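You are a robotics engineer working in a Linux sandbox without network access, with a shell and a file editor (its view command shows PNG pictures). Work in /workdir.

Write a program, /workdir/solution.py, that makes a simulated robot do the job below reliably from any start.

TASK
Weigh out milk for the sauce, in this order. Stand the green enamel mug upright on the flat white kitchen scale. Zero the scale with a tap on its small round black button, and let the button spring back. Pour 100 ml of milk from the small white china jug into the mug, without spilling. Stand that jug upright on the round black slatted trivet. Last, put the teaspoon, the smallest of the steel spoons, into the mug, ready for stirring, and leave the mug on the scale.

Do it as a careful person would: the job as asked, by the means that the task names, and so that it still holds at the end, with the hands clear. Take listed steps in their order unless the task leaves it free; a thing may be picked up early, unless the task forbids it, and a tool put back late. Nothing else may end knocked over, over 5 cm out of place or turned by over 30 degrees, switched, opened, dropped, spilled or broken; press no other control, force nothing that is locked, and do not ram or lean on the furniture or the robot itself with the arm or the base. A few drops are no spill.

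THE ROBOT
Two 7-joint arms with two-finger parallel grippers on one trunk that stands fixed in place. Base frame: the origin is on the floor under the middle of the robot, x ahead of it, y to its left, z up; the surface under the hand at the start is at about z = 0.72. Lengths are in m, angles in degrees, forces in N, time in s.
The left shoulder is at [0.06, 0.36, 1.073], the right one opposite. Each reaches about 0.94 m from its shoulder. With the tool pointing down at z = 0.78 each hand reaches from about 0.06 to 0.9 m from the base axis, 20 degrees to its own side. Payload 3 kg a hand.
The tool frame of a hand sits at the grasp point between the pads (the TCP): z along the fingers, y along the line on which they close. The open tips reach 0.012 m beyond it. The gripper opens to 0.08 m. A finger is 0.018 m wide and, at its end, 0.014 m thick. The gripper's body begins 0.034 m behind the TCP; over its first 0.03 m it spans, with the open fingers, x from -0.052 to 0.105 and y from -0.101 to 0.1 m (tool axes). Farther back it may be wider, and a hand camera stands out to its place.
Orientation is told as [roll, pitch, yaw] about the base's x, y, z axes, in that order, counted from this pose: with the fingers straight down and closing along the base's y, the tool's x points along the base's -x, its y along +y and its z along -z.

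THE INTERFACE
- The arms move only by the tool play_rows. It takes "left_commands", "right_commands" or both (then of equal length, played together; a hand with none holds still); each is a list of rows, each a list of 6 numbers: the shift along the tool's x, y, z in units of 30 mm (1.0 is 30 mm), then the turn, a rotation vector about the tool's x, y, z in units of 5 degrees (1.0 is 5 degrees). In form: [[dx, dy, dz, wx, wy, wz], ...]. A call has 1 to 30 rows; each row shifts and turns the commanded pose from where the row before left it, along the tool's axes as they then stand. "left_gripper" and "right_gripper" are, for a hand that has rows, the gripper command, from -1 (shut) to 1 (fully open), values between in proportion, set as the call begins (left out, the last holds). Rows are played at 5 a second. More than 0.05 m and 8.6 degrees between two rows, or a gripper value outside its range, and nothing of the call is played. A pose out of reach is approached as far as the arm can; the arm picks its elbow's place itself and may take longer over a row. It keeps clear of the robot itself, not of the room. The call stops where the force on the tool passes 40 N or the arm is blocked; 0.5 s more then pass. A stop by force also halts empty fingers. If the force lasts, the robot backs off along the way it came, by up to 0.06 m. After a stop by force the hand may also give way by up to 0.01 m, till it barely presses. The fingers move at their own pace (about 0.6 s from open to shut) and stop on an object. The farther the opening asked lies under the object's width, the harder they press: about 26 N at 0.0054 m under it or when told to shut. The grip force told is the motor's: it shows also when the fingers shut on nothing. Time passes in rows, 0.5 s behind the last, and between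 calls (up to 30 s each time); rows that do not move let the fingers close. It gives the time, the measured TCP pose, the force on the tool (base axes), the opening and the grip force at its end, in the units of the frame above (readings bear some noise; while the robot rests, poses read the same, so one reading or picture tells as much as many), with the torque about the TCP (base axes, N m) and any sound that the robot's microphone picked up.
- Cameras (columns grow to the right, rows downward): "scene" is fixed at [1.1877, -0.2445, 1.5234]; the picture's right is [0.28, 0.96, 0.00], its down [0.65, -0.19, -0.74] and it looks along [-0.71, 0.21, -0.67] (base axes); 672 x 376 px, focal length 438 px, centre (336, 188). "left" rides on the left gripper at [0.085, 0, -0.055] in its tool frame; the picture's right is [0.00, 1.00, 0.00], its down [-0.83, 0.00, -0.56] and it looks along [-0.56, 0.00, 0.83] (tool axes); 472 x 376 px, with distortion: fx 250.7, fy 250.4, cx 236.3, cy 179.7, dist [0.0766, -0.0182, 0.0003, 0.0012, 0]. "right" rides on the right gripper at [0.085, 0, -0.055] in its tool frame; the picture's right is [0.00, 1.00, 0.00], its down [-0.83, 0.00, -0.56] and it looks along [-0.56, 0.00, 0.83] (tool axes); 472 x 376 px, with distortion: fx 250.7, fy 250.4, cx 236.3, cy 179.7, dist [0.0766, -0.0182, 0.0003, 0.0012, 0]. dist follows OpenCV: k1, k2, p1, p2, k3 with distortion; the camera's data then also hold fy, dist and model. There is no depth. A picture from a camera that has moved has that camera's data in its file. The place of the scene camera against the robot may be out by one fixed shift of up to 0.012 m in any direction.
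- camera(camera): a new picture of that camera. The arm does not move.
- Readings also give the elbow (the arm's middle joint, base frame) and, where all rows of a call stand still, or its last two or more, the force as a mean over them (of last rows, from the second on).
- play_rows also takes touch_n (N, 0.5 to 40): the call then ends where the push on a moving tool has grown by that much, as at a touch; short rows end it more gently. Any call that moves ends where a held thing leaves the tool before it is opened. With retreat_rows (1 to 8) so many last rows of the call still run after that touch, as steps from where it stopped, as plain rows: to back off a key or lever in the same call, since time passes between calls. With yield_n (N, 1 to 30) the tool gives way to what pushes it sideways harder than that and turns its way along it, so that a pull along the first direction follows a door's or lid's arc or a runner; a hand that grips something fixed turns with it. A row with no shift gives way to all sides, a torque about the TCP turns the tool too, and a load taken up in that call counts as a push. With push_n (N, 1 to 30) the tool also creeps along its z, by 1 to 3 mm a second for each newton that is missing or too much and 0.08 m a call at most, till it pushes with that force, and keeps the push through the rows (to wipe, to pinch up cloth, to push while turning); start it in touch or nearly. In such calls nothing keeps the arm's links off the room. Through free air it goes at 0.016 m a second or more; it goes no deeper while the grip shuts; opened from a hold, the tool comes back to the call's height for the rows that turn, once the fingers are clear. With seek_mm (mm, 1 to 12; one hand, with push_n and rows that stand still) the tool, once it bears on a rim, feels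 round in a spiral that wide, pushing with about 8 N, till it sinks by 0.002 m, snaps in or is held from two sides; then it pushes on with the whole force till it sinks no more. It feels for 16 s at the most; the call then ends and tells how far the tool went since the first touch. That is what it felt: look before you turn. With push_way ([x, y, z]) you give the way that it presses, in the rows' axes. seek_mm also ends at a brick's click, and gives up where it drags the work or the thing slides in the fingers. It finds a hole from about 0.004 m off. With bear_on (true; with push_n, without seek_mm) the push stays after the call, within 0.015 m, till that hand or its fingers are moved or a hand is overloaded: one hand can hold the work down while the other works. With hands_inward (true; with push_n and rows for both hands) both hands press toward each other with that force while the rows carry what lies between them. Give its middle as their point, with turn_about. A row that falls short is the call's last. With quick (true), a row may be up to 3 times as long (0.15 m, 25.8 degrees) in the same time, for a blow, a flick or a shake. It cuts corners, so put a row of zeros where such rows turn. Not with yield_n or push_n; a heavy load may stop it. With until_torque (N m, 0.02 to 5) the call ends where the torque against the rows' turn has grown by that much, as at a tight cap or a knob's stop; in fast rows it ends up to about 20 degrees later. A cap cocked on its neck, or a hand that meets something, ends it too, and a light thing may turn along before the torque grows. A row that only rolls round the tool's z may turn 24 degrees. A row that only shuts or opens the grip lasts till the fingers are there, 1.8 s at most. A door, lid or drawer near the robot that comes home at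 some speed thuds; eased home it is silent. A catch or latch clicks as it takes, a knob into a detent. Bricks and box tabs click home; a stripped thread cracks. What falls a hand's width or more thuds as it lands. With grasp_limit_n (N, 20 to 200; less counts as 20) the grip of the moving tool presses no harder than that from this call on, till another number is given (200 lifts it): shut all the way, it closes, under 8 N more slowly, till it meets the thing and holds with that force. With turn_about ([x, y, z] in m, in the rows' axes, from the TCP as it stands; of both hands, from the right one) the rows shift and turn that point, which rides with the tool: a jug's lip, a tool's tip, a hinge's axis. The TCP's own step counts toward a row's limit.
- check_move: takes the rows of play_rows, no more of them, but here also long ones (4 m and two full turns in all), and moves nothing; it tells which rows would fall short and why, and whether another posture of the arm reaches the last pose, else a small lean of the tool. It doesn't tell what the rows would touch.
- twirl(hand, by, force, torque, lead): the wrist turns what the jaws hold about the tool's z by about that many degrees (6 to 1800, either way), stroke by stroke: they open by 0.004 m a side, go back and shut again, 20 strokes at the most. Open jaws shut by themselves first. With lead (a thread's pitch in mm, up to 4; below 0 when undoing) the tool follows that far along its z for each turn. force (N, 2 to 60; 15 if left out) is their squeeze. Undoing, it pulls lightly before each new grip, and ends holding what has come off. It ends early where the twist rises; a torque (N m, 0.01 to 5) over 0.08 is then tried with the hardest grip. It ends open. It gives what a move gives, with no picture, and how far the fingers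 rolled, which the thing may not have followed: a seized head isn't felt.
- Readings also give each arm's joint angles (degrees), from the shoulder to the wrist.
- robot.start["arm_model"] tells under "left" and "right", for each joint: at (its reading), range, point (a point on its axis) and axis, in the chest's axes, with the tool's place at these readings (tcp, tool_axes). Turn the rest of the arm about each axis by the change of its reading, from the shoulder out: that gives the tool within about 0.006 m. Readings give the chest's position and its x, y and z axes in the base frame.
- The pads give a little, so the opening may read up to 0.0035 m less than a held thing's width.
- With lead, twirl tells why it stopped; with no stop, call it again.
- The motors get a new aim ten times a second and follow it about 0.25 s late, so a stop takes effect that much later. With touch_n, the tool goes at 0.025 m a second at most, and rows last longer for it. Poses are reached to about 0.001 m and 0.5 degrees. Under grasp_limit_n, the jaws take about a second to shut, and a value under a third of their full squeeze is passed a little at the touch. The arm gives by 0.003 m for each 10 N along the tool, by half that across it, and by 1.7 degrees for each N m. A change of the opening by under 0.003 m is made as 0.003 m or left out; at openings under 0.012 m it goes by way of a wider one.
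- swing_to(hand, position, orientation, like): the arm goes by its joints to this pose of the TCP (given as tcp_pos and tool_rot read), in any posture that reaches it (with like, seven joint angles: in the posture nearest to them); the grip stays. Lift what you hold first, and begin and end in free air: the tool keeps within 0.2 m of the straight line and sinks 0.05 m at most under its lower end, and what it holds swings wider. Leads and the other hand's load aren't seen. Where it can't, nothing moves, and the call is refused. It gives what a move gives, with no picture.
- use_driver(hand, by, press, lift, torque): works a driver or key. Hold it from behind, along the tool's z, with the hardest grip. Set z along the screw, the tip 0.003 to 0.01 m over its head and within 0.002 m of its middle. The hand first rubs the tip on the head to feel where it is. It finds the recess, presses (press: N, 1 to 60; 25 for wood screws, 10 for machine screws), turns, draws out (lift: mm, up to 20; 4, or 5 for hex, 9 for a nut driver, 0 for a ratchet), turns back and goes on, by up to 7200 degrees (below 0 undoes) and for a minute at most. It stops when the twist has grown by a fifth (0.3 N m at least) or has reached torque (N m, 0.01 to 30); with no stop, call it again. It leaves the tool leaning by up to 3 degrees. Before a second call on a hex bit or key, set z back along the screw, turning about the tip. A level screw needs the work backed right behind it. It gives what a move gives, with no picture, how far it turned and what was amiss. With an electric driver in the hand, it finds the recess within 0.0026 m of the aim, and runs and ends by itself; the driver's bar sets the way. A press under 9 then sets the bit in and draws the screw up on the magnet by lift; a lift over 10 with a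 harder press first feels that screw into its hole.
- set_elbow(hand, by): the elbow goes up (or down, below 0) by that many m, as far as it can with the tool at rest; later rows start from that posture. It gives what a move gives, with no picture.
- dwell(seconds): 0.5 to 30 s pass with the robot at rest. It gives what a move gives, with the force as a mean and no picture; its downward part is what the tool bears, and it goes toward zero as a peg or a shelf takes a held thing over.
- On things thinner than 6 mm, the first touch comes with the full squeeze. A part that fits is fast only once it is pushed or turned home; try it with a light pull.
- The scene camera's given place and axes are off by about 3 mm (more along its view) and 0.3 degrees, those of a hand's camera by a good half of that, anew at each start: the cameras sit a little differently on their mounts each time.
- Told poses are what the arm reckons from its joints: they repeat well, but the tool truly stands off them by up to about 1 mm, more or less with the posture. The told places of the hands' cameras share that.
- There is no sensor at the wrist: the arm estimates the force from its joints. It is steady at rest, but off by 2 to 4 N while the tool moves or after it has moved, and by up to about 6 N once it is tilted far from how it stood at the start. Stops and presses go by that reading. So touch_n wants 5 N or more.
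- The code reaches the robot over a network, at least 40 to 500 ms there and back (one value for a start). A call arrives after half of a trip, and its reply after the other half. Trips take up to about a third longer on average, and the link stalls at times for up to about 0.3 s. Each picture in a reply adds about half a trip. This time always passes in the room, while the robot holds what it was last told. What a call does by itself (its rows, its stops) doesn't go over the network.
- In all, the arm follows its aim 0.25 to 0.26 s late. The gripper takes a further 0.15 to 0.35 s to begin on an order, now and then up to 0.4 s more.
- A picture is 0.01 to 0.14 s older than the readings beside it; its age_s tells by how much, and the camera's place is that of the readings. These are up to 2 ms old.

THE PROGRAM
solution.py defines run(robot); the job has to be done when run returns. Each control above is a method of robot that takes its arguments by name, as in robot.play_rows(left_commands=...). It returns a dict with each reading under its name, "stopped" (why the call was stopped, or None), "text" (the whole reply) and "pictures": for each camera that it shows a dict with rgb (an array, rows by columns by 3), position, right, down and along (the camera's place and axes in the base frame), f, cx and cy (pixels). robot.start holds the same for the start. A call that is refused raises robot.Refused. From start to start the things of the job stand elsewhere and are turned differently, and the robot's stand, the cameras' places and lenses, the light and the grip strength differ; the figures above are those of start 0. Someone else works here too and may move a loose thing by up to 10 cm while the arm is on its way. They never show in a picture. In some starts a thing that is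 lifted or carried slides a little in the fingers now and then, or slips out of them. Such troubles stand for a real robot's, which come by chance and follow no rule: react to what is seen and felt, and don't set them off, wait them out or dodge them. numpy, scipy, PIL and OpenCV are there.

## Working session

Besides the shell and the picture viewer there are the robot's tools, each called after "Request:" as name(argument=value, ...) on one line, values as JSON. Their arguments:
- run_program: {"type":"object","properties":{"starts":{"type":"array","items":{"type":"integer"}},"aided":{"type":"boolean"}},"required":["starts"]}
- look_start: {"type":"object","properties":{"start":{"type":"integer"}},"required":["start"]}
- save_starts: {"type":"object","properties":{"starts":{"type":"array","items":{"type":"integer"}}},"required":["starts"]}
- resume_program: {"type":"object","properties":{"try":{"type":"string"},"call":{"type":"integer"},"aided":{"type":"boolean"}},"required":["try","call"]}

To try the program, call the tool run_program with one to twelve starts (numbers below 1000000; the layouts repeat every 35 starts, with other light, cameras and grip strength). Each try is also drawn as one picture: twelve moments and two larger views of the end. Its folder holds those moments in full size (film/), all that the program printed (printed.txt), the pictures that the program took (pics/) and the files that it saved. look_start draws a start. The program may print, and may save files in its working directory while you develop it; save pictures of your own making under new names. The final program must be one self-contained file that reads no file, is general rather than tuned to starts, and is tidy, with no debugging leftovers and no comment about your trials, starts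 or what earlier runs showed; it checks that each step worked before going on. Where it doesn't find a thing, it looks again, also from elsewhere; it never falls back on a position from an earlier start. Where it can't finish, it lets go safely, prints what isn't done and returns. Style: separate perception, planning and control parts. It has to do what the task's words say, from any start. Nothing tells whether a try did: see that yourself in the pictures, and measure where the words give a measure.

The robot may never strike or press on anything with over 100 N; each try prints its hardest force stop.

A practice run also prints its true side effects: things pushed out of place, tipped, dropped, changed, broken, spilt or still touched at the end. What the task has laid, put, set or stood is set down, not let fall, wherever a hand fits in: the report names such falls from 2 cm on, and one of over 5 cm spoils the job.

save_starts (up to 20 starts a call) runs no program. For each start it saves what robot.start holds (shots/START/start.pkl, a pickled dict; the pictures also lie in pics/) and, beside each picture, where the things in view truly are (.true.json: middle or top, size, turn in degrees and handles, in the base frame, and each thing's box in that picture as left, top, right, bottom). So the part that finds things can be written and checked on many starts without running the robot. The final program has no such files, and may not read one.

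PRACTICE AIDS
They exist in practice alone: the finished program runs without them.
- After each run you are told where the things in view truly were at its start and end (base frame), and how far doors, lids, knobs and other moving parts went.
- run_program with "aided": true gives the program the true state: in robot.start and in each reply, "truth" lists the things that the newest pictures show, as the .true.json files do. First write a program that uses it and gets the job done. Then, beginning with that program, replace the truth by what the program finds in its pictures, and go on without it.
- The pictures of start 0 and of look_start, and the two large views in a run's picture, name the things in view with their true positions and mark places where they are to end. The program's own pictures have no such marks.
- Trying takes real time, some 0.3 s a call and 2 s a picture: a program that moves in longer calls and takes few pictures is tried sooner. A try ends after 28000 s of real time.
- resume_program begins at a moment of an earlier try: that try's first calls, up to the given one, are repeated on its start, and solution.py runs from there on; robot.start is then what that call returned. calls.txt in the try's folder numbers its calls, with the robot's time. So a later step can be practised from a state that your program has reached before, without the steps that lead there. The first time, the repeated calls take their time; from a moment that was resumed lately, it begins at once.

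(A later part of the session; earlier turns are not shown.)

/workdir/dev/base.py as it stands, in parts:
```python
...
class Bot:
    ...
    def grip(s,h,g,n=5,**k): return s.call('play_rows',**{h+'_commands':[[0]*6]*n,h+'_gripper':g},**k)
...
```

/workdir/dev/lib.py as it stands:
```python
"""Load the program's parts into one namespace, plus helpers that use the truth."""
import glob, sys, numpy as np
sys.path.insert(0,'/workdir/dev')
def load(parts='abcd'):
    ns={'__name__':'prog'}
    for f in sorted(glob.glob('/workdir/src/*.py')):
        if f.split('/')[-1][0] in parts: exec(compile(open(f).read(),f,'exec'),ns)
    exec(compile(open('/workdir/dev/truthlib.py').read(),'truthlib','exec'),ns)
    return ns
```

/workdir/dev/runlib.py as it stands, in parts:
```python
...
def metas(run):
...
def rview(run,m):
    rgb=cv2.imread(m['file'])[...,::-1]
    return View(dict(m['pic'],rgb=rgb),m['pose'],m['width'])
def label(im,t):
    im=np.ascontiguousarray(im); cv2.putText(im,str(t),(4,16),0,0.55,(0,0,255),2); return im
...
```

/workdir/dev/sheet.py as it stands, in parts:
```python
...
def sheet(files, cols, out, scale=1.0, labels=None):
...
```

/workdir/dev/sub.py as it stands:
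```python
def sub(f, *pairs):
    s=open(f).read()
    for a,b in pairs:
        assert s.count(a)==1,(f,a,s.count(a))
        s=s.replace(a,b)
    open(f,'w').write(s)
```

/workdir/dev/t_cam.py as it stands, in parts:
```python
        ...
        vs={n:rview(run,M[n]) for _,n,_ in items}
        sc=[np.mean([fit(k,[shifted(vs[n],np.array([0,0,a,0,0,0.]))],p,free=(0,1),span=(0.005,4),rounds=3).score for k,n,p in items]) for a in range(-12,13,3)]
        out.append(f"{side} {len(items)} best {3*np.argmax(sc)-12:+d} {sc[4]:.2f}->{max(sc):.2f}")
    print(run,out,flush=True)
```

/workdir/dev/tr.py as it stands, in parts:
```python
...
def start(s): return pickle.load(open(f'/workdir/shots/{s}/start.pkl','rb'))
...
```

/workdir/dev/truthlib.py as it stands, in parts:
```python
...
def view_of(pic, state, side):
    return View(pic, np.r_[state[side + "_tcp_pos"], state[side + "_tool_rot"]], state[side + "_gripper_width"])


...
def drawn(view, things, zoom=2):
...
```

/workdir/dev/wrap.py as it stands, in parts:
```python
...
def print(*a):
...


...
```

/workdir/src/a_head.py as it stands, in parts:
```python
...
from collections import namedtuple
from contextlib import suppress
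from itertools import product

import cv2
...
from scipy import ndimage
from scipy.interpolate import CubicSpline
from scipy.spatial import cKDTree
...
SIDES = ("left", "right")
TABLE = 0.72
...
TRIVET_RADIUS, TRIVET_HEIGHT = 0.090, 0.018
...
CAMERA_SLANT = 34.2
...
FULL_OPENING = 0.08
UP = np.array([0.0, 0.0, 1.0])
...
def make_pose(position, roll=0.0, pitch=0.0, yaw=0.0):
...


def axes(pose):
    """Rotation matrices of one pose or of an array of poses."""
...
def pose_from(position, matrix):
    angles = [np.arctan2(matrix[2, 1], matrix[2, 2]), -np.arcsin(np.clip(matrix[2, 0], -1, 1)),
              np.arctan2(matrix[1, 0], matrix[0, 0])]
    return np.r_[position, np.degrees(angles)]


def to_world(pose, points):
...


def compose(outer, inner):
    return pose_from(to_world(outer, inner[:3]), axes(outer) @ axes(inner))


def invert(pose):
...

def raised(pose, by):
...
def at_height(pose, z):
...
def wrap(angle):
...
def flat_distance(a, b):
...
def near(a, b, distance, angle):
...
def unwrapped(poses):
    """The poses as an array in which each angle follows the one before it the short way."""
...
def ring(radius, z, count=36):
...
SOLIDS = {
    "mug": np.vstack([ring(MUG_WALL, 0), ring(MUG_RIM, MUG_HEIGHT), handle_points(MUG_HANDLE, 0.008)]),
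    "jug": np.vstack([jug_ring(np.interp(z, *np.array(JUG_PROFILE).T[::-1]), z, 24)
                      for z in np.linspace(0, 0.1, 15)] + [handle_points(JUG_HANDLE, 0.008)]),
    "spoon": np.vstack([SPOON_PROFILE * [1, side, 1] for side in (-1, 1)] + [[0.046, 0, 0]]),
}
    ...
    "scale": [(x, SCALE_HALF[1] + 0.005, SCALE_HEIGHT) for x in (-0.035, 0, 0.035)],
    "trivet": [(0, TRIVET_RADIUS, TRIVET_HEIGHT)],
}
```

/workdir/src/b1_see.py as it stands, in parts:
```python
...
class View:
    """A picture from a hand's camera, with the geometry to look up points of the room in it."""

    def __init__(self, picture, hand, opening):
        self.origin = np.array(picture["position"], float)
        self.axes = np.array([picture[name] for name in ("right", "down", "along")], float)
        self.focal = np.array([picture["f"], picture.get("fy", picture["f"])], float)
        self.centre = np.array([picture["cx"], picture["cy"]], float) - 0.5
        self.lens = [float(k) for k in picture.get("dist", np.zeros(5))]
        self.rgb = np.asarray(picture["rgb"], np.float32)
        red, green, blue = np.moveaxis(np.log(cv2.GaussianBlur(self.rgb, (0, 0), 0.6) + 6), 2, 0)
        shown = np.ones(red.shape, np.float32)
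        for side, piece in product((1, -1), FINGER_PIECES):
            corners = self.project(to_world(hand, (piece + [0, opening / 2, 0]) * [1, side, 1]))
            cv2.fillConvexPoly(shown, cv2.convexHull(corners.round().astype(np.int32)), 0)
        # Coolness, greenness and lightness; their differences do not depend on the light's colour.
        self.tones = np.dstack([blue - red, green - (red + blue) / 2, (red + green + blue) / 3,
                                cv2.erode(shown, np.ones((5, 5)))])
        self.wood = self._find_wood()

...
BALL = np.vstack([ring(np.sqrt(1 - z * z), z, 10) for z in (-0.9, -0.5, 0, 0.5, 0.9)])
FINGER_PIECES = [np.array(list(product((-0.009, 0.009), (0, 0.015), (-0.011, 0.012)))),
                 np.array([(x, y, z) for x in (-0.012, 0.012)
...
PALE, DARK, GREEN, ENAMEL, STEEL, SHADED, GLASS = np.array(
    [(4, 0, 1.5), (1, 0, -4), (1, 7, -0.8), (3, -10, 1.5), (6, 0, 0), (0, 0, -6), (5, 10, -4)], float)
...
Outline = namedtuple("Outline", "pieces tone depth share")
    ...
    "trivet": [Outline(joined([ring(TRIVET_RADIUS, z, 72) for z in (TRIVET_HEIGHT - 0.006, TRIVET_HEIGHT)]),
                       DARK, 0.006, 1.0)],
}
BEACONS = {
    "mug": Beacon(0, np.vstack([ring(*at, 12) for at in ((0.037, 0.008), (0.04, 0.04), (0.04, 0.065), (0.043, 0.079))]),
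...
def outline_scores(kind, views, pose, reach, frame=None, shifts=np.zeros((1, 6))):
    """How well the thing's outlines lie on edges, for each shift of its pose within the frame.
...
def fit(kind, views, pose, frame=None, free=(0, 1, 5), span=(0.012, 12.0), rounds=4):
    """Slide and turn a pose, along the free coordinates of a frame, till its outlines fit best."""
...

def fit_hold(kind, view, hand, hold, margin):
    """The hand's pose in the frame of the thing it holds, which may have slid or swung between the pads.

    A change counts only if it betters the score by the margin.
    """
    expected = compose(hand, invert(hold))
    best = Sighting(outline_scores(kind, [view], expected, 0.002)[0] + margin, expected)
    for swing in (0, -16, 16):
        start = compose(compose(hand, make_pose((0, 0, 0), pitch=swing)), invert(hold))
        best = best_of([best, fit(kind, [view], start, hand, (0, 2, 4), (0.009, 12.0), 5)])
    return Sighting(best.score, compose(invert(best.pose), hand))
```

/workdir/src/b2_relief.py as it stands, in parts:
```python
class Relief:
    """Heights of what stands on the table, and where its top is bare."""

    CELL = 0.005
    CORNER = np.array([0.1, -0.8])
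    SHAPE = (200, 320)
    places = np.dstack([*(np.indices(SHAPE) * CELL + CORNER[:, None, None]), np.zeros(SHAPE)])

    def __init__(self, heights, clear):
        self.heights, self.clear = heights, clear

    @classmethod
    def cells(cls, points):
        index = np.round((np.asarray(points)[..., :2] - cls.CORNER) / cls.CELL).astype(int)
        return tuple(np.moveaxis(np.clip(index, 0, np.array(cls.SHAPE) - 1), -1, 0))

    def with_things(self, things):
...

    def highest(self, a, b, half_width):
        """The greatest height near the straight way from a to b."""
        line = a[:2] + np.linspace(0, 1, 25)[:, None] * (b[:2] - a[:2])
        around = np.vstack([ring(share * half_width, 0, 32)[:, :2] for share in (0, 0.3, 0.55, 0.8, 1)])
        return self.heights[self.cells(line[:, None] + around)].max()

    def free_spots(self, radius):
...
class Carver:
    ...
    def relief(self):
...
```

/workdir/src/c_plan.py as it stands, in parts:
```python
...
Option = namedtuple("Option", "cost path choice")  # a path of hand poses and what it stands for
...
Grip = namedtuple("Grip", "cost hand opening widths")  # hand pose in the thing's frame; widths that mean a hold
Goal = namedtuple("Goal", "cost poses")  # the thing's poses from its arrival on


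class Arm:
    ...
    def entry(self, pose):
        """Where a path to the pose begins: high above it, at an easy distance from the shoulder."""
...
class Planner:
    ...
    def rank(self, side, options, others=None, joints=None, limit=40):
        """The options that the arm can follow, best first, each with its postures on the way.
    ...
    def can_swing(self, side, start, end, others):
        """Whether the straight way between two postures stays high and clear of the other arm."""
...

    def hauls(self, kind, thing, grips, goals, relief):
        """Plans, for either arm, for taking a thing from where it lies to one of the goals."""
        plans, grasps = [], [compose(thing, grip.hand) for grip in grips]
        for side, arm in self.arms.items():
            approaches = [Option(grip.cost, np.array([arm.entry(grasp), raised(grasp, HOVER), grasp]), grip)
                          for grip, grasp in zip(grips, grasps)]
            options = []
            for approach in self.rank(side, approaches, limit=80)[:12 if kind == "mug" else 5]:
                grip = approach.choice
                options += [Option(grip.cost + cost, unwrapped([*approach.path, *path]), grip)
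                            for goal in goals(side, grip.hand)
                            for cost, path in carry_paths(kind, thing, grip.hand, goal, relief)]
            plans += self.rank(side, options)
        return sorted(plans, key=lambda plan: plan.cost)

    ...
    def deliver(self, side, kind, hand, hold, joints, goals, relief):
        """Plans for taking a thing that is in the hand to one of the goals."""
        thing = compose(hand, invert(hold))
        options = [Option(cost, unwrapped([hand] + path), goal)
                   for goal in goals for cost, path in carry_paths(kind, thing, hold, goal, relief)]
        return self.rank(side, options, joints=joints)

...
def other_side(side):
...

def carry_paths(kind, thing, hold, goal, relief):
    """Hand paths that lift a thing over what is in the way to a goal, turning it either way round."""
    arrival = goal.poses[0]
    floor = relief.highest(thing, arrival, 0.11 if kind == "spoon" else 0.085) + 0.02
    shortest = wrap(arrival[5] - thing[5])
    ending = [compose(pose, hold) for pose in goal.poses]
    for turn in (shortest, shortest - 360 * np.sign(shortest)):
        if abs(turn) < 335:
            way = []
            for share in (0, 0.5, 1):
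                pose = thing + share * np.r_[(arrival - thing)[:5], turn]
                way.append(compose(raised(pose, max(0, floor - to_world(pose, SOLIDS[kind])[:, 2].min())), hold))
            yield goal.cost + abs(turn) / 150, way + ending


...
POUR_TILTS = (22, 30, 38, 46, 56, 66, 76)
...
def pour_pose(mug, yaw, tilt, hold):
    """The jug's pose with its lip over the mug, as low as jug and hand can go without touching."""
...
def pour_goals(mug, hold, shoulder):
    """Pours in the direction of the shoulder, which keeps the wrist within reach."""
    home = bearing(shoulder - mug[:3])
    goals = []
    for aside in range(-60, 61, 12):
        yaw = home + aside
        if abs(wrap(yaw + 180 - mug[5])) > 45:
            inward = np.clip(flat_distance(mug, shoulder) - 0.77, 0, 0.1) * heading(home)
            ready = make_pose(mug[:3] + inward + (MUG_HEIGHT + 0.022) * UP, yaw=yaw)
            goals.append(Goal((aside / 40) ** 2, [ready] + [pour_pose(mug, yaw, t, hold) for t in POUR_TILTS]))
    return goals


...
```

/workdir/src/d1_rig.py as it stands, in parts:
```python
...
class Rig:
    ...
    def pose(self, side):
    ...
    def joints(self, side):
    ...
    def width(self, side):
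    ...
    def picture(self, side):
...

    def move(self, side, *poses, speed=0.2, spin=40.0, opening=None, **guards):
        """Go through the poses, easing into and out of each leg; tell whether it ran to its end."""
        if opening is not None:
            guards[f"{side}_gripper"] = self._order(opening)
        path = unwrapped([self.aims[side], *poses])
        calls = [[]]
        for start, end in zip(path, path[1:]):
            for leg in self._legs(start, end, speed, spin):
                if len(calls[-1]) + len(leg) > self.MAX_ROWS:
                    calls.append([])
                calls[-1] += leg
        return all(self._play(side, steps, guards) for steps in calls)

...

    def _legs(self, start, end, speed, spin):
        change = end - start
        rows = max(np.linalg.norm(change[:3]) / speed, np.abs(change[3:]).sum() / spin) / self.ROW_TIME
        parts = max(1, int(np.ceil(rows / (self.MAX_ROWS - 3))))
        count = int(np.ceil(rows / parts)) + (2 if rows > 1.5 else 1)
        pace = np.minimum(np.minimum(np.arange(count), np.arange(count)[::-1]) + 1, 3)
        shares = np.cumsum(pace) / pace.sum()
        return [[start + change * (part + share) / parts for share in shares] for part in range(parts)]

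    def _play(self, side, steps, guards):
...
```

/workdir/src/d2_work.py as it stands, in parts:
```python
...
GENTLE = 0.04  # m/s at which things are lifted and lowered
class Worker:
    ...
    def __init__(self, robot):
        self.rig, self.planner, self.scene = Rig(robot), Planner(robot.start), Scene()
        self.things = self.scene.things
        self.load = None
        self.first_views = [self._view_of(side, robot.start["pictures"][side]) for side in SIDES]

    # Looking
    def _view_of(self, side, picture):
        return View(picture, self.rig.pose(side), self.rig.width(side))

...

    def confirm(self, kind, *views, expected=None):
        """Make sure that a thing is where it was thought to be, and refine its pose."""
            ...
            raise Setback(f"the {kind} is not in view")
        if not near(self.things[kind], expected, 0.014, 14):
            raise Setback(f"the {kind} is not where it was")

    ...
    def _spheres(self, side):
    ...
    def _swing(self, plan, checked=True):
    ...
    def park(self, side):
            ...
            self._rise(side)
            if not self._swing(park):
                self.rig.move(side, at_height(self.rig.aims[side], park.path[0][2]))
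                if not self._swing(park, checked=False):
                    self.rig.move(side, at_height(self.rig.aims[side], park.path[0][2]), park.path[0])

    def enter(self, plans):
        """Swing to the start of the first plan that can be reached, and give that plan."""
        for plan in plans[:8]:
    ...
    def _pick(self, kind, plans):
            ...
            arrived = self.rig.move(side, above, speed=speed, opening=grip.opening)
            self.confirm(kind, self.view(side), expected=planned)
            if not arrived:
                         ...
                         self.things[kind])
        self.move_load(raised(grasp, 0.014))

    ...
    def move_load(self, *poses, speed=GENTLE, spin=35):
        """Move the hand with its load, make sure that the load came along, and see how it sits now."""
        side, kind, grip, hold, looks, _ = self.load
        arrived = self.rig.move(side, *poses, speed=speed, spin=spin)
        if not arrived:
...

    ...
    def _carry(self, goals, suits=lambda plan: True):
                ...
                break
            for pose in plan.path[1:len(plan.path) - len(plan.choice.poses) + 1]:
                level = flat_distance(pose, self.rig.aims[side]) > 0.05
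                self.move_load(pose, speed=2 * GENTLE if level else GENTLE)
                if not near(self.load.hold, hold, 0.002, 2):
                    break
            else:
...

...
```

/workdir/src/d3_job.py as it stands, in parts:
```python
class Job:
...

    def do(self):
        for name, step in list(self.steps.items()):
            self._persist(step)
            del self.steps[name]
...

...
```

View /workdir/view/a.png

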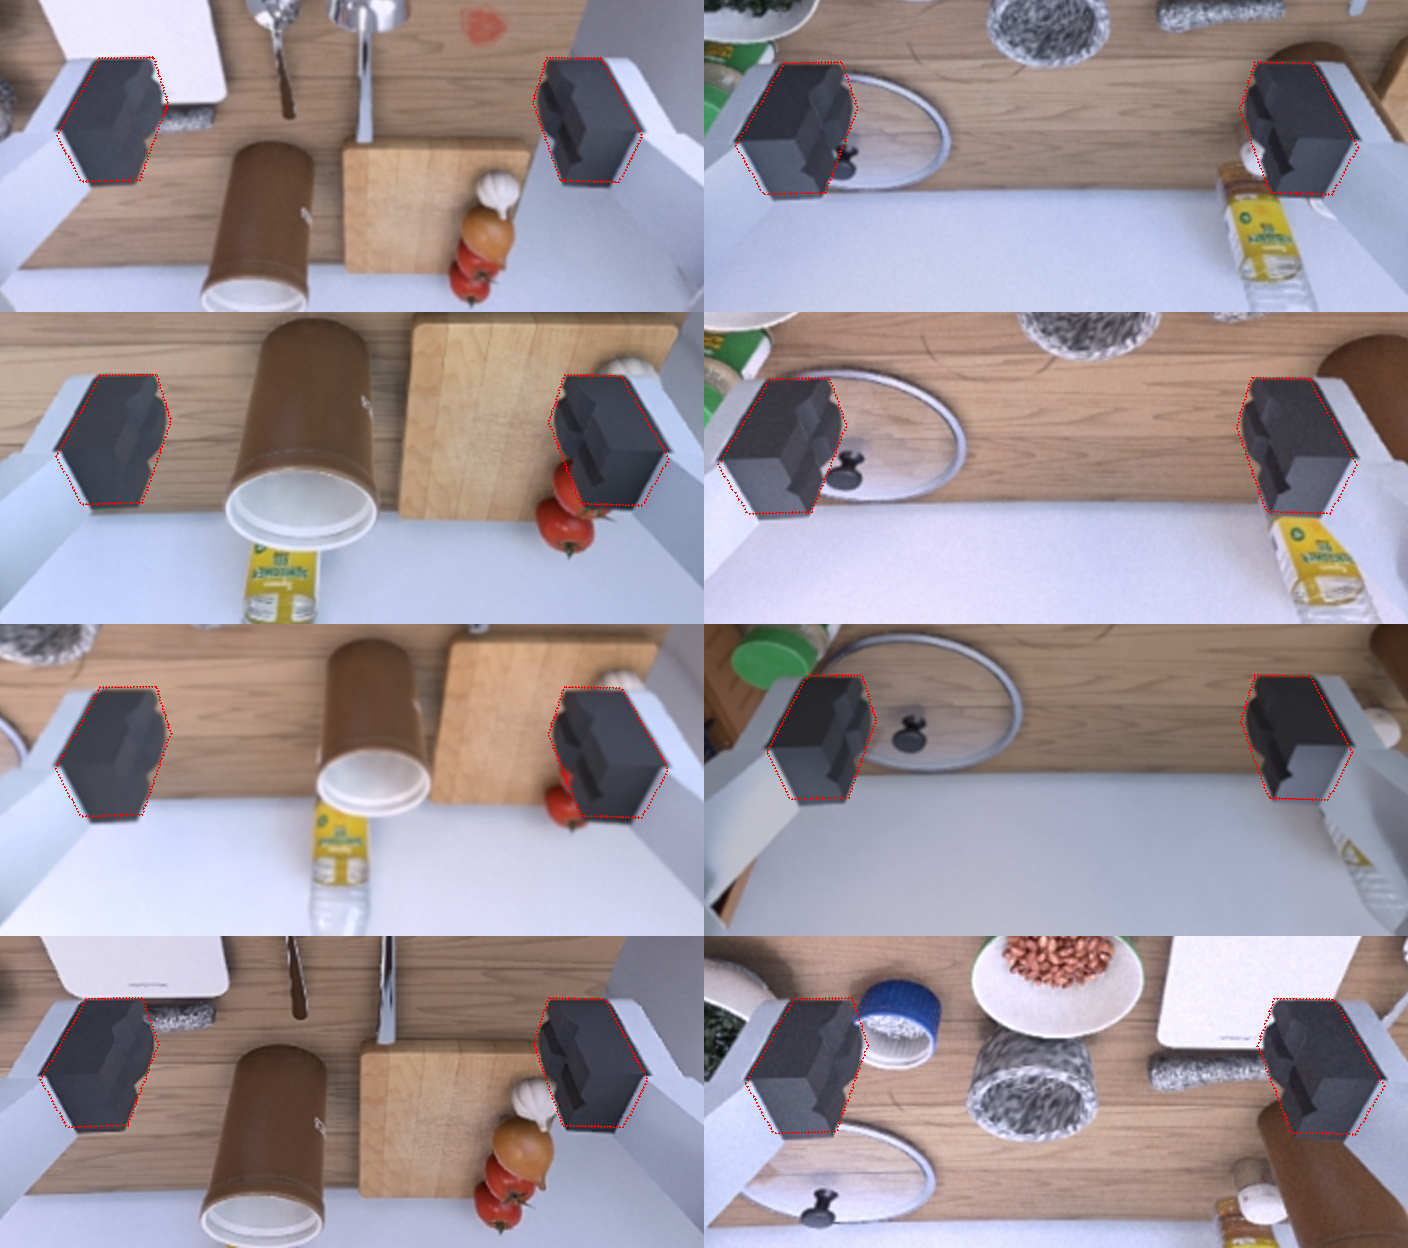

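```bash
cd /workdir/dev && python - <<'EOF'
from sub import sub
sub('/workdir/src/b1_see.py',
('''    def __init__(self, picture, hand, opening):
        self.origin = np.array(picture["position"], float)
''','''    def __init__(self, picture, hand, opening, camera_offset=(0, 0, 0)):
        self.origin = picture["position"] + axes(hand) @ camera_offset
'''),
('''FINGER_PIECES = [''','''OPEN_PAD = np.array(list(product((-0.0062, 0.0082), (0.0395, 0.0501), (-0.0118, 0.0047))))
FINGER_PIECES = ['''),
('''                       DARK, 0.006, 1.0)],
''','''                       DARK, 0.006, 1.0)],
    "pads": [Outline(np.array([OPEN_PAD, OPEN_PAD * [1, -1, 1]]), SHADED / 2, 0.003, 1.0)],
'''),
('''def fit_hold(''','''def camera_offset(picture, hand):
    """How far, in the hand's frame, a camera sits from its told place, going by the open finger pads."""
    view = View(picture, hand, FULL_OPENING)
    view.tones[..., 3] = 1
    pads = fit("pads", [view], hand, free=(0, 1, 2), rounds=5)
    return -to_world(invert(hand), pads.pose[:3]) * (pads.score > 0.5)


def fit_hold('''))
sub('/workdir/src/d2_work.py',
('''        self.first_views = [self._view_of(side, robot.start["pictures"][side]) for side in SIDES]
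''','''        pictures = robot.start["pictures"]
        self.camera_offsets = {side: camera_offset(pictures[side], self.rig.pose(side)) for side in SIDES}
        self.first_views = [self._view_of(side, pictures[side]) for side in SIDES]
'''),
("View(picture, self.rig.pose(side), self.rig.width(side))","View(picture, self.rig.pose(side), self.rig.width(side), self.camera_offsets[side])"))
sub('/workdir/dev/runlib.py',
('''    return View(dict(m['pic'],rgb=rgb),m['pose'],m['width'])
''','''    return View(dict(m['pic'],rgb=rgb),m['pose'],m['width'],offset_of(run,m['side']))
import functools
@functools.cache
def offset_of(run,side):
    m=next(m for m in metas(run).values() if m['side']==side and m['width']>0.0795)
    return camera_offset(dict(m['pic'],rgb=cv2.imread(m['file'])[...,::-1]),m['pose'])
'''))
sub('/workdir/dev/truthlib.py',
('''    return View(pic, np.r_[state[side + "_tcp_pos"], state[side + "_tool_rot"]], state[side + "_gripper_width"])''',
'''    hand = np.r_[state[side + "_tcp_pos"], state[side + "_tool_rot"]]
    return View(pic, hand, state[side + "_gripper_width"], camera_offset(pic, hand))'''))
EOF
cat > t_pad2.py <<'EOF'
from runlib import *
for run in sorted(glob.glob('/workdir/runs/01[23]*')):
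    run=run.split('/')[-1]; M=metas(run); out=[]
    for side in SIDES:
        ms=[m for m in M.values() if m['side']==side and m['width']>0.0795][:10]
        O=np.array([camera_offset(dict(m['pic'],rgb=cv2.imread(m['file'])[...,::-1]),m['pose'])@axes(make_pose((0,0,0),pitch=-CAMERA_SLANT)) for m in ms])*[1e3,1e3,-1e3]
        out.append(f"{side} {np.median(O,0).round(1)} maxdev {np.abs(O-np.median(O,0)).max(0).round(1)}")
    print(run,*out,flush=True)
EOF
(OMP_NUM_THREADS=1 python t_pad2.py > /tmp/p2.txt &) ; sed -i 's/range(-12,13,3)/range(-4,5)/; s/3\*np.argmax(sc)-12/np.argmax(sc)-4/' t_cam.py; OMP_NUM_THREADS=1 python t_cam.py; cat /tmp/p2.txt
```

```text
012_start0 ['left 6 best +0 0.71->0.71', 'right 6 best -2 0.66->0.67']
012_start13 ['left 6 best +0 0.87->0.87', 'right 6 best +4 0.49->0.60']
012_start24 ['left 6 best +0 0.67->0.67', 'right 5 best +0 0.63->0.63']
012_start9 ['left 6 best -3 0.77->0.78', 'right 6 best -1 0.74->0.75']
013_start37 ['left 6 best +1 0.60->0.61', 'right 6 best -1 0.75->0.76']
013_start38 ['left 3 best +1 0.66->0.67']
013_start40 ['left 6 best +0 0.62->0.62', 'right 6 best -2 0.72->0.73']
013_start41 ['left 6 best -1 0.75->0.75', 'right 6 best +1 0.48->0.49']
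013_start43 ['left 6 best +0 0.68->0.68']
013_start50 ['left 6 best +3 0.64->0.70']
013_start52 ['left 6 best +0 0.86->0.86', 'right 5 best -2 0.87->0.89']
013_start55 ['left 6 best +1 0.70->0.70', 'right 6 best -1 0.76->0.76']
013_start58 ['left 6 best +0 0.87->0.87', 'right 6 best -1 0.78->0.78']
013_start60 ['left 6 best +0 0.75->0.75', 'right 2 best +0 0.77->0.77']
013_start62 ['left 6 best +1 0.76->0.76', 'right 6 best -1 0.86->0.87']
013_start68 ['left 6 best +2 0.72->0.74', 'right 6 best -2 0.73->0.76']
012_start0 left [-0.5  0.7 -2.7] maxdev [0.6 0.4 0.3] right [0.8 2.  2. ] maxdev [0.4 1.  0.1]
012_start13 left [-0.9 -0.6 -2.5] maxdev [0.6 0.4 0.5] right [ 1.3 -0.7 -2. ] maxdev [5.7 8.3 6. ]
012_start24 left [0.6 0.5 1.1] maxdev [0.6 0.3 0.5] right [ 0.3 -0.3 -1. ] maxdev [ 8.9  9.1 13.7]
012_start9 left [-1.8 -1.3 -0. ] maxdev [0.5 0.2 0.7] right [-0.5 -0.1 -1.3] maxdev [0.8 0.3 1.3]
013_start37 left [-1.5 -0.8  2.4] maxdev [1.5 0.8 2.4] right [ 0.  -0.7  2.1] maxdev [1.  0.7 2.1]
013_start38 left [ 2.7 -0.4 -0.4] maxdev [0.4 0.3 1.4] right [-1.4  0.2 -1.6] maxdev [0.5 0.4 0.3]
013_start40 left [-0.3 -2.2  2.7] maxdev [0.4 0.2 0.4] right [ 0.1 -0.1 -1.5] maxdev [1.9 0.6 1.5]
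013_start41 left [ 1.  -0.3  1.8] maxdev [0.7 0.4 0.5] right [-0.1 -1.3  2.2] maxdev [ 6.1  8.2 14.6]
013_start43 left [ 0.6 -0.   3. ] maxdev [0.1 0.2 0.2] right [-1.1 -0.3 -0.2] maxdev [0.2 0.  0.1]
013_start50 left [1.  0.5 7.2] maxdev [0.5 0.4 0.4] right [-1.5 -2.2 -0.2] maxdev [ 5.1  9.3 14.2]
013_start52 left [ 1.1 -0.4 -0.5] maxdev [0.6 0.3 0.3] right [-2.   0.5 -1.1] maxdev [0.4 0.4 0.5]
013_start55 left [ 0.1  0.9 -2.1] maxdev [0.5 0.9 2.1] right [ 0.6 -0.6  0.1] maxdev [0.9 0.6 0.2]
013_start58 left [ 0.1 -1.   2.1] maxdev [0.5 0.4 0.5] right [ 0.4 -0.3  0.1] maxdev [ 8.3  9.3 13.5]
013_start60 left [-2.  -0.6 -0.6] maxdev [0.5 0.4 0.5] right [1.5 2.4 2. ] maxdev [ 7.2 10.  14.5]
013_start62 left [-1.3  0.9 -0.4] maxdev [ 4.6  6.2 13.6] right [-0.  -1.1  1.3] maxdev [0.9 0.3 0.5]
013_start68 left [-0.7 -1.5 -1.6] maxdev [ 5.3  9.3 17.8] right [-0.6 -0.1 -2.4] maxdev [1.3 0.6 0.3]
```

```bash
cd /workdir/dev && cat > t_pad3.py <<'EOF'
from runlib import *
ims=[]
for run,side in (('012_start13','right'),('012_start24','right'),('013_start41','right'),('013_start50','right'),('013_start58','right'),('013_start62','left'),('013_start68','left'),('013_start37','left')):
    M=metas(run); ms=[m for m in M.values() if m['side']==side and m['width']>0.0795][:10]
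    O=np.array([camera_offset(dict(m['pic'],rgb=cv2.imread(m['file'])[...,::-1]),m['pose']) for m in ms])
    i=np.linalg.norm(O-np.median(O,0),axis=1).argmax(); m=ms[i]
    v=View(dict(m['pic'],rgb=cv2.imread(m['file'])[...,::-1]),m['pose'],0.08,O[i]); v.tones[...,3]=1
    print(run,i,len(ms),outline_scores('pads',[v],m['pose'],0.002),outline_scores('pads',[v],compose(m['pose'],make_pose(O[i]-np.median(O,0))),0.002))
    ims.append(drawn(v,[('pads',m['pose'])],2)[440:752,120:824])
sheet(ims,2,'/workdir/view/a.png')
EOF
OMP_NUM_THREADS=1 python t_pad3.py
```

```text
012_start13 0 5 [0.5093] [0.7109]
012_start24 1 10 [0.639] [0.493]
013_start41 1 6 [0.6097] [0.478]
013_start50 3 10 [0.5105] [0.4969]
013_start58 1 5 [0.6647] [0.5367]
013_start62 8 10 [0.5537] [0.5374]
013_start68 6 10 [0.6058] [0.5205]
013_start37 6 10 [0.2134] [0.3353]
```

View /workdir/view/a.png

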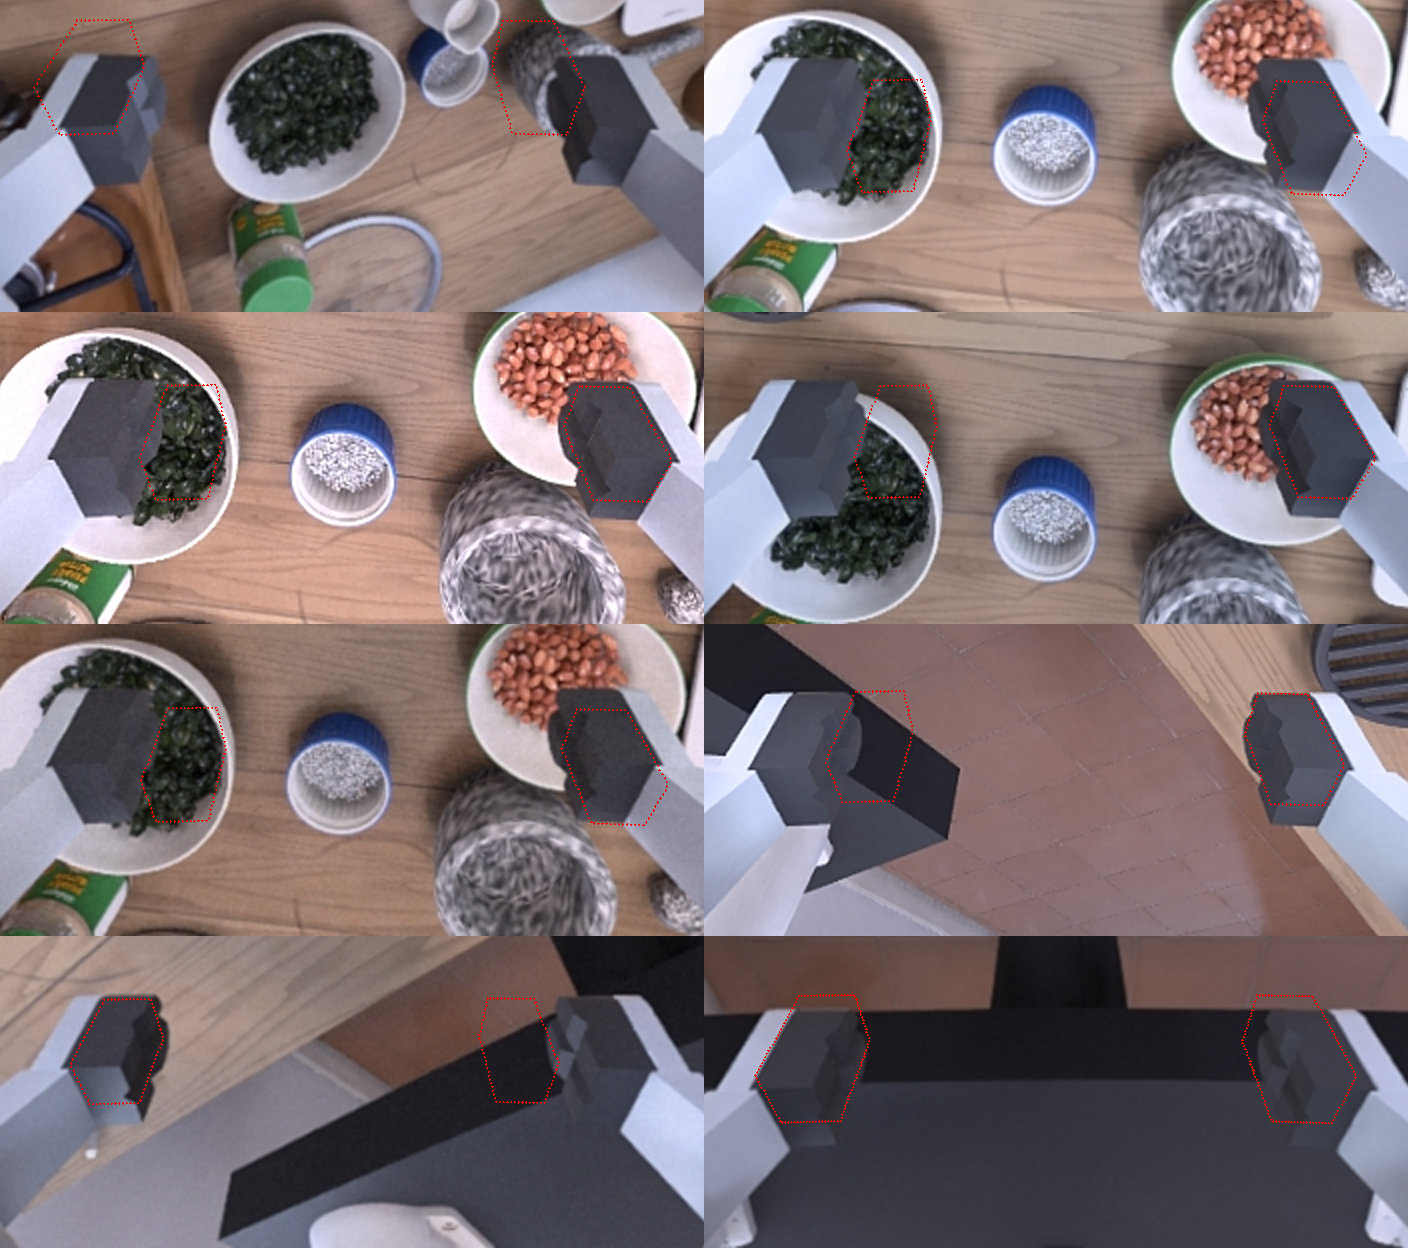

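```bash
cd /workdir/dev && cp -r ../src /tmp/src_013 && python - <<'EOF'
from sub import sub
sub('/workdir/src/a_head.py',
('''from contextlib import suppress
''','''from contextlib import suppress
from functools import cache
'''),
('import CubicSpline','import CubicSpline, interp1d'),
('''    angles = [np.arctan2(matrix[2, 1], matrix[2, 2]), -np.arcsin(np.clip(matrix[2, 0], -1, 1)),
              np.arctan2(matrix[1, 0], matrix[0, 0])]
    return np.r_[position, np.degrees(angles)]
''','''    angles = [np.arctan2(matrix[..., 2, 1], matrix[..., 2, 2]), -np.arcsin(np.clip(matrix[..., 2, 0], -1, 1)),
              np.arctan2(matrix[..., 1, 0], matrix[..., 0, 0])]
    return np.concatenate([position, np.degrees(np.stack(angles, -1))], -1)
'''),
('''    return pose_from(to_world(outer, inner[:3]), axes(outer) @ axes(inner))
''','''    """A pose given in the frame of another, or of each of an array of others, in the base frame."""
    turn = axes(outer)
    return pose_from(outer[..., :3] + turn @ inner[:3], turn @ axes(inner))
'''),
('''    "trivet": [(0, TRIVET_RADIUS, TRIVET_HEIGHT)],
}
''','''    "trivet": [(0, TRIVET_RADIUS, TRIVET_HEIGHT)],
}
# Discs (radius, height over the thing's foot) that cover a carried thing and the hand, seen from below.
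UNDERSIDES = {
    "mug": [(0.045, 0), (0.08, 0.02), (0.12, 0.045), (0.15, 0.085)],
    "jug": [(0.042, 0), (0.078, 0.024), (0.115, 0.115)],
    "spoon": [(0.08, 0), (0.155, 0.025)],
}
'''))
sub('/workdir/src/b1_see.py',
('''def camera_offset(picture, hand):
    """How far, in the hand's frame, a camera sits from its told place, going by the open finger pads."""
    view = View(picture, hand, FULL_OPENING)
''','''def camera_offset(picture, hand, elsewhere):
    """How far, in the hand's frame, a camera sits from its told place, going by the open finger pads.

    A second picture, taken elsewhere, makes up for dark things behind the dark pads.
    """
    view = View(dict(picture, rgb=np.maximum(picture["rgb"], elsewhere["rgb"])), hand, FULL_OPENING)
'''))
sub('/workdir/src/b2_relief.py',
('''    SHAPE = (200, 320)
''','''    SHAPE = (200, 320)
    CLEARANCE = 0.02  # under what is carried
    ROUTE_LEGS = 10
'''),
('''    def highest(self, a, b, half_width):
        """The greatest height near the straight way from a to b."""
        line = a[:2] + np.linspace(0, 1, 25)[:, None] * (b[:2] - a[:2])
        around = np.vstack([ring(share * half_width, 0, 32)[:, :2] for share in (0, 0.3, 0.55, 0.8, 1)])
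        return self.heights[self.cells(line[:, None] + around)].max()
''','''    @cache
    def floor(self, kind):
        """The height at which a thing, turned any way, can be carried over each cell."""
        tops = np.maximum(self.heights, TABLE + 0.03 * ~ndimage.binary_closing(self.clear, iterations=2))
        spans = [(2 * round(radius / self.CELL) + 1, height) for radius, height in UNDERSIDES[kind]]
        return self.CLEARANCE + np.max([cv2.dilate(tops, cv2.getStructuringElement(cv2.MORPH_ELLIPSE, (span, span)))
                                        - height for span, height in spans], 0)

    @cache
    def routes(self, kind, start, end):
        """Costs and waypoints of the straight way, and of a bent one if that stays lower and over bare table."""
        shares, way = np.linspace(0, 1, 4 * self.ROUTE_LEGS + 1)[:, None], np.subtract(end, start)
        routes = []
        for bend in (0, -0.12, 0.12, -0.25, 0.25, -0.4, 0.4):
            line = start + shares * way + bend * np.sin(np.pi * shares) * np.cross(UP, way)
            line[:, 2] = ndimage.maximum_filter1d(self.floor(kind)[self.cells(line)], 9)
            cost = 20 * (line[:, 2].mean() - TABLE) + 1 - self.clear[self.cells(line)].mean() + abs(bend)
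            routes.append((cost, line[::4]))
        return [routes[i] for i in {0, np.argmin([cost for cost, _ in routes])}]
'''))
sub('/workdir/src/c_plan.py',
('''Goal = namedtuple("Goal", "cost poses")  # the thing's poses from its arrival on
''','''Goal = namedtuple("Goal", "cost poses lets_go", defaults=[True])  # the thing's poses from its arrival on
'''),
('''    def hauls(self''','''    def retreats(self, side, hand, joints, others):
        """Plans for a straight move after which the arm can swing to its parking posture."""
        park = self.parks[side]
        homeward = (park.path[0] - hand) * [1, 1, 0, 0, 0, 0]
        options = [Option(share + 5 * lift, np.array([hand, raised(hand + share * homeward, lift)]), None)
                   for share, lift in product((0, 0.25, 0.5, 0.75), (0, 0.06, 0.12))]
        return [plan for plan in self.rank(side, options, others, joints)
                if self.can_swing(side, plan.joints[-1], park.joints[0], others)]

    def _carries(self, side, kind, thing, hold, goals, relief):
        """Options for carrying a thing to a goal, and for rising from there if it is let go."""
        for goal in goals:
            ending = list(compose(np.array(goal.poses), hold))
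            ending += [self.arms[side].entry(ending[-1])] * goal.lets_go
            for cost, way in carrying_ways(kind, thing, goal.poses[0], relief):
                yield Option(goal.cost + cost, [*compose(way, hold), *ending], goal)

    def hauls(self'''),
('''                            for goal in goals(side, grip.hand)
                            for cost, path in carry_paths(kind, thing, grip.hand, goal, relief)]
''','''                            for cost, path, _ in self._carries(side, kind, thing, grip.hand, goals(side, grip.hand), relief)]
'''),
('''        thing = compose(hand, invert(hold))
        options = [Option(cost, unwrapped([hand] + path), goal)
                   for goal in goals for cost, path in carry_paths(kind, thing, hold, goal, relief)]
''','''        options = [option._replace(path=unwrapped([hand, *option.path]))
                   for option in self._carries(side, kind, compose(hand, invert(hold)), hold, goals, relief)]
'''),
('''def carry_paths(kind, thing, hold, goal, relief):
    """Hand paths that lift a thing over what is in the way to a goal, turning it either way round."""
    arrival = goal.poses[0]
    floor = relief.highest(thing, arrival, 0.11 if kind == "spoon" else 0.085) + 0.02
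    shortest = wrap(arrival[5] - thing[5])
    ending = [compose(pose, hold) for pose in goal.poses]
    for turn in (shortest, shortest - 360 * np.sign(shortest)):
        if abs(turn) < 335:
            way = []
            for share in (0, 0.5, 1):
                pose = thing + share * np.r_[(arrival - thing)[:5], turn]
                way.append(compose(raised(pose, max(0, floor - to_world(pose, SOLIDS[kind])[:, 2].min())), hold))
            yield goal.cost + abs(turn) / 150, way + ending
''','''def carrying_ways(kind, thing, arrival, relief):
    """Costs and poses of the ways that keep a thing just clear of what it passes, turning it either way round."""
    shortest = wrap(arrival[5] - thing[5])
    for turn in (shortest, shortest - 360 * np.sign(shortest)):
        if abs(turn) < 335:
            turning = np.linspace(thing, np.r_[arrival[:5], thing[5] + turn], Relief.ROUTE_LEGS + 1)
            lowest = (axes(turning)[:, 2] @ SOLIDS[kind].T).min(1, keepdims=True)
            for cost, points in relief.routes(kind, tuple(thing[:3]), tuple(arrival[:3])):
                yield cost + abs(turn) / 150, np.c_[points - lowest * UP, turning[:, 3:]]
'''),
('''[pour_pose(mug, yaw, t, hold) for t in POUR_TILTS]))''','''[pour_pose(mug, yaw, t, hold) for t in POUR_TILTS], False))'''))
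sub('/workdir/src/d1_rig.py',
('''opening=None, **guards):
        """Go through the poses, easing into and out of each leg; tell whether it ran to its end."""''',
'''opening=None, flowing=False, **guards):
        """Go through the poses, easing into and out of each leg unless flowing; tell whether it ran to its end."""'''),
('''        for start, end in zip(path, path[1:]):
            for leg in self._legs(start, end, speed, spin):
''','''        for stretch in [path] if flowing else zip(path, path[1:]):
            for leg in self._legs(stretch, speed, spin):
'''),
('''    def _legs(self, start, end, speed, spin):
        change = end - start
        rows = max(np.linalg.norm(change[:3]) / speed, np.abs(change[3:]).sum() / spin) / self.ROW_TIME
''','''    def _legs(self, path, speed, spin):
        change = np.diff(path, axis=0)
        times = np.maximum(np.linalg.norm(change[:, :3], axis=1) / speed, np.abs(change[:, 3:]).sum(1) / spin) + 1e-6
        pose_at = interp1d(np.r_[0, np.cumsum(times)] / times.sum(), path, axis=0, fill_value="extrapolate")
        rows = times.sum() / self.ROW_TIME
'''),
('''        return [[start + change * (part + share) / parts for share in shares] for part in range(parts)]
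''','''        return [list(pose_at((part + shares) / parts)) for part in range(parts)]
'''))
sub('/workdir/src/d2_work.py',
('''        pictures = robot.start["pictures"]
        self.camera_offsets = {side: camera_offset(pictures[side], self.rig.pose(side)) for side in SIDES}
        self.first_views = [self._view_of(side, pictures[side]) for side in SIDES]

    # Looking
''','''        self.camera_offsets, self.first_views = {}, []

    # Looking

    def calibrate(self):
        """Find where the hands' cameras truly sit; the pictures of the start then serve as first views."""
        for side in SIDES:
            picture, hand = self.rig.robot.start["pictures"][side], self.rig.pose(side)
            self.park(side)
            self.camera_offsets[side] = camera_offset(picture, hand, self.rig.picture(side))
            self.first_views.append(View(picture, hand, FULL_OPENING, self.camera_offsets[side]))
'''),
('''    def confirm(self, kind, *views, expected=None):''','''    def confirm(self, kind, *views, expected=None, turn=14):'''),
("expected, 0.014, 14):","expected, 0.014, turn):"),
("self.confirm(kind, self.view(side), expected=planned)","self.confirm(kind, self.view(side), expected=planned, turn=30)"),
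('''            if not self._swing(park):
                self.rig.move(side, at_height(self.rig.aims[side], park.path[0][2]))
                if not self._swing(park, checked=False):
                    self.rig.move(side, at_height(self.rig.aims[side], park.path[0][2]), park.path[0])
''','''            if not self._swing(park):
                others = self._spheres(other_side(side))
                for retreat in self.planner.retreats(side, self.rig.aims[side], self.rig.joints(side), others)[:1]:
                    self.rig.move(side, retreat.path[-1])
                if not self._swing(park, checked=False):
                    self.rig.move(side, at_height(park.path[0], self.rig.aims[side][2]), park.path[0])
'''),
("arrived = self.rig.move(side, *poses, speed=speed, spin=spin)","arrived = self.rig.move(side, *poses, speed=speed, spin=spin, flowing=True)"),
('''            for pose in plan.path[1:len(plan.path) - len(plan.choice.poses) + 1]:
                level = flat_distance(pose, self.rig.aims[side]) > 0.05
                self.move_load(pose, speed=2 * GENTLE if level else GENTLE)
                if not near(self.load.hold, hold, 0.002, 2):
''','''            lift, *route, arrival = plan.path[1:Relief.ROUTE_LEGS + 3]
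            for poses, speed in (([lift], GENTLE), (route, 2 * GENTLE), ([arrival], GENTLE)):
                if not near(poses[-1], self.rig.aims[side], 0.003, 1):
                    self.move_load(*poses, speed=speed)
                if not near(self.load.hold, hold, 0.002, 2):
'''),
("self.move_load(raised(grasp, 0.014))","self.move_load(raised(grasp, Relief.CLEARANCE))"))
sub('/workdir/src/d3_job.py',
('''    def do(self):
''','''    def do(self):
        self.worker.calibrate()
'''))
sub('/workdir/dev/runlib.py',
('''    m=next(m for m in metas(run).values() if m['side']==side and m['width']>0.0795)
    return camera_offset(dict(m['pic'],rgb=cv2.imread(m['file'])[...,::-1]),m['pose'])
''','''    m=next(m for m in metas(run).values() if m['side']==side and m['width']>0.0795)
    first=glob.glob(f'/workdir/runs/{run}/pics/000_{side}.png')[0]
    return camera_offset(dict(m['pic'],rgb=cv2.imread(m['file'])[...,::-1]),m['pose'],dict(rgb=cv2.imread(first)[...,::-1]))
'''))
sub('/workdir/dev/truthlib.py',("camera_offset(pic, hand))","camera_offset(pic, hand, pic))"))
EOF
ls ../runs/013_start52/pics | head -8; cat > t_pad2.py <<'EOF'
from runlib import *
for run in sorted(glob.glob('/workdir/runs/01[23]*')):
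    run=run.split('/')[-1]
    print(run,*[(offset_of(run,s)@axes(make_pose((0,0,0),pitch=-CAMERA_SLANT))*[1e3,1e3,-1e3]).round(1) for s in SIDES])
EOF
python t_pad2.py; sed -n 1,400p ../runs/013_start52/log.txt | grep -nE "PRINT|PLAN|SEE spoon|HOLD spoon" | tail -32 | cut -c1-170
```

```text
000_left.json
000_left.png
000_right.json
000_right.png
000_scene.json
000_scene.png
003_left.json
003_left.png
012_start0 [-0.2  0.7 -2.5] [1.  1.2 1.9]
012_start13 [-1.2 -1.  -2.6] [ 1.3 -0.8 -1.6]
012_start24 [0.7 0.5 1.3] [ 0.   0.4 -1.3]
012_start9 [-2.1 -1.5 -0.1] [-0.6  0.3 -1.2]
013_start37 [-1.9 -0.6  2.3] [ 0.3 -1.   2. ]
013_start38 [ 2.7 -0.3 -0.4] [-1.4  0.2 -1.6]
013_start40 [-0.1 -2.4  2.8] [-0.3  0.1 -1.6]
013_start41 [ 1.2 -0.3  2.1] [-0.7 -1.2  2. ]
013_start43 [ 0.9 -0.4  3.1] [-1.1 -0.3 -0.3]
013_start50 [1.  0.3 7.1] [-0.2 -1.2  1.3]
013_start52 [ 1.  -0.3 -0.7] [-1.8  0.9 -1.5]
013_start55 [ 0.2  0.4 -2.1] [ 0. -1.  0.]
013_start58 [ 0.4 -1.   2.1] [ 0.4 -0.3 -0.1]
013_start60 [-2.4 -0.5 -0.7] [2.  2.1 1.2]
013_start62 [-1.6  0.9 -0.2] [ 0.3 -1.4  0.9]
013_start68 [-0.7 -1.6 -1.6] [-0.3 -0.5 -3. ]
15:[ 10   15.0]   SEE spoon 0.6 [ 0.3758  0.415   0.72    0.     -0.     -8.4596] err [ 0.8 -2.   0. ] [ 0.   0.  -1.5] tilt 0
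17:[ 11   47.0]   PLAN left 1.1 of 53 [-0.034  0.019  0.064  0.     0.    60.   ] [  4. -22.  31. 150.  15.  50.   1.]
54:[ 36   88.5]   PLAN left 0.3 of 12  [-15.  49.  61.  78. -34. 100.  21.]
62:[ 40   93.8]   PLAN left 0.9 of 8  [-6. 31. 33. 90.  0. 81. 44.]
68:[ 42   95.4] PRINT Done: stand the mug on the scale
71:[ 44  102.9]   PLAN left 0.3 of 12  [-15.  49.  61.  79. -34.  99.  21.]
79:[ 48  108.0]   PLAN left 0.9 of 8  [-14.  34.  43.  90.  -5.  81.  48.]
88:[ 53  118.2]   PLAN right 3.0 of 80  [-12.  39.  72. 106. -68.  82. -75.]
100:[ 61  143.2]   PLAN left 0.3 of 12  [-15.  49.  61.  79. -34.  99.  21.]
108:[ 65  148.3]   PLAN left 0.9 of 8  [-14.  34.  43.  91.  -5.  81.  48.]
114:[ 67  149.9] PRINT Done: zero the scale
117:[ 69  153.5]   PLAN left 0.3 of 12  [-15.  49.  61.  79. -34.  99.  21.]
125:[ 73  158.6]   PLAN left 0.9 of 8  [-14.  34.  43.  90.  -5.  81.  48.]
134:[ 78  171.6]   PLAN left 4.1 of 11 [0.    0.    0.086 0.    0.    0.   ] [ 22.  21.  44. 108. -17.  57. -27.]
161:[ 96  200.9]   PLAN right 5.6 of 26  [ 78. -28. -39. 155. 134.   1. -13.]
301:[168  257.2] PRINT Done: pour 100 ml of milk
324:[184  292.4]   PLAN right 1.3 of 19 [0.    0.    0.086 0.    0.    0.   ] [  81.   -2.  -36.  131.   -1.   50. -134.]
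359:[207  327.8] PRINT Done: stand the jug on the trivet
363:[210  335.9]   PLAN left 0.3 of 12  [-15.  49.  61.  79. -34.  99.  21.]
371:[214  341.1]   PLAN left 0.9 of 8  [-14.  34.  43.  90.  -5.  81.  48.]
379:[218  347.2]   PLAN left 0.9 of 8  [-18.  52.  72.  86. -55. 102. -13.]
387:[222  379.7]   PLAN left 2.7 of 34 [  0.004   0.      0.015   0.    -20.    180.   ] [ -10.  -12.    3.  141.   -5.   71. -193.]
390:[224  381.6]   SEE spoon 0.81 [ 0.3764  0.4157  0.72    0.     -0.     -7.3394] err [ 1.4 -1.3  0. ] [ 0.   0.  -0.3] tilt 0
393:[226  383.5]   SEE spoon 0.83 [ 0.3763  0.4157  0.72    0.     -0.     -7.2369] err [ 1.3 -1.3  0. ] [ 0.   0.  -0.2] tilt 0
397:[229  388.1]   HOLD spoon 0.5 [   0.0053    0.        0.0202   -0.      -24.2289 -180.    ] err [ 2.3 -0.5 -4.7] [-0.4 -4.4 -0.3] tilt 5
400:[231  389.7]   HOLD spoon 0.58 [   0.0053    0.        0.0202   -0.      -24.2289 -180.    ] err [ 2.5 -0.5 -4.6] [-0.4 -4.4 -0.3] tilt 5
```

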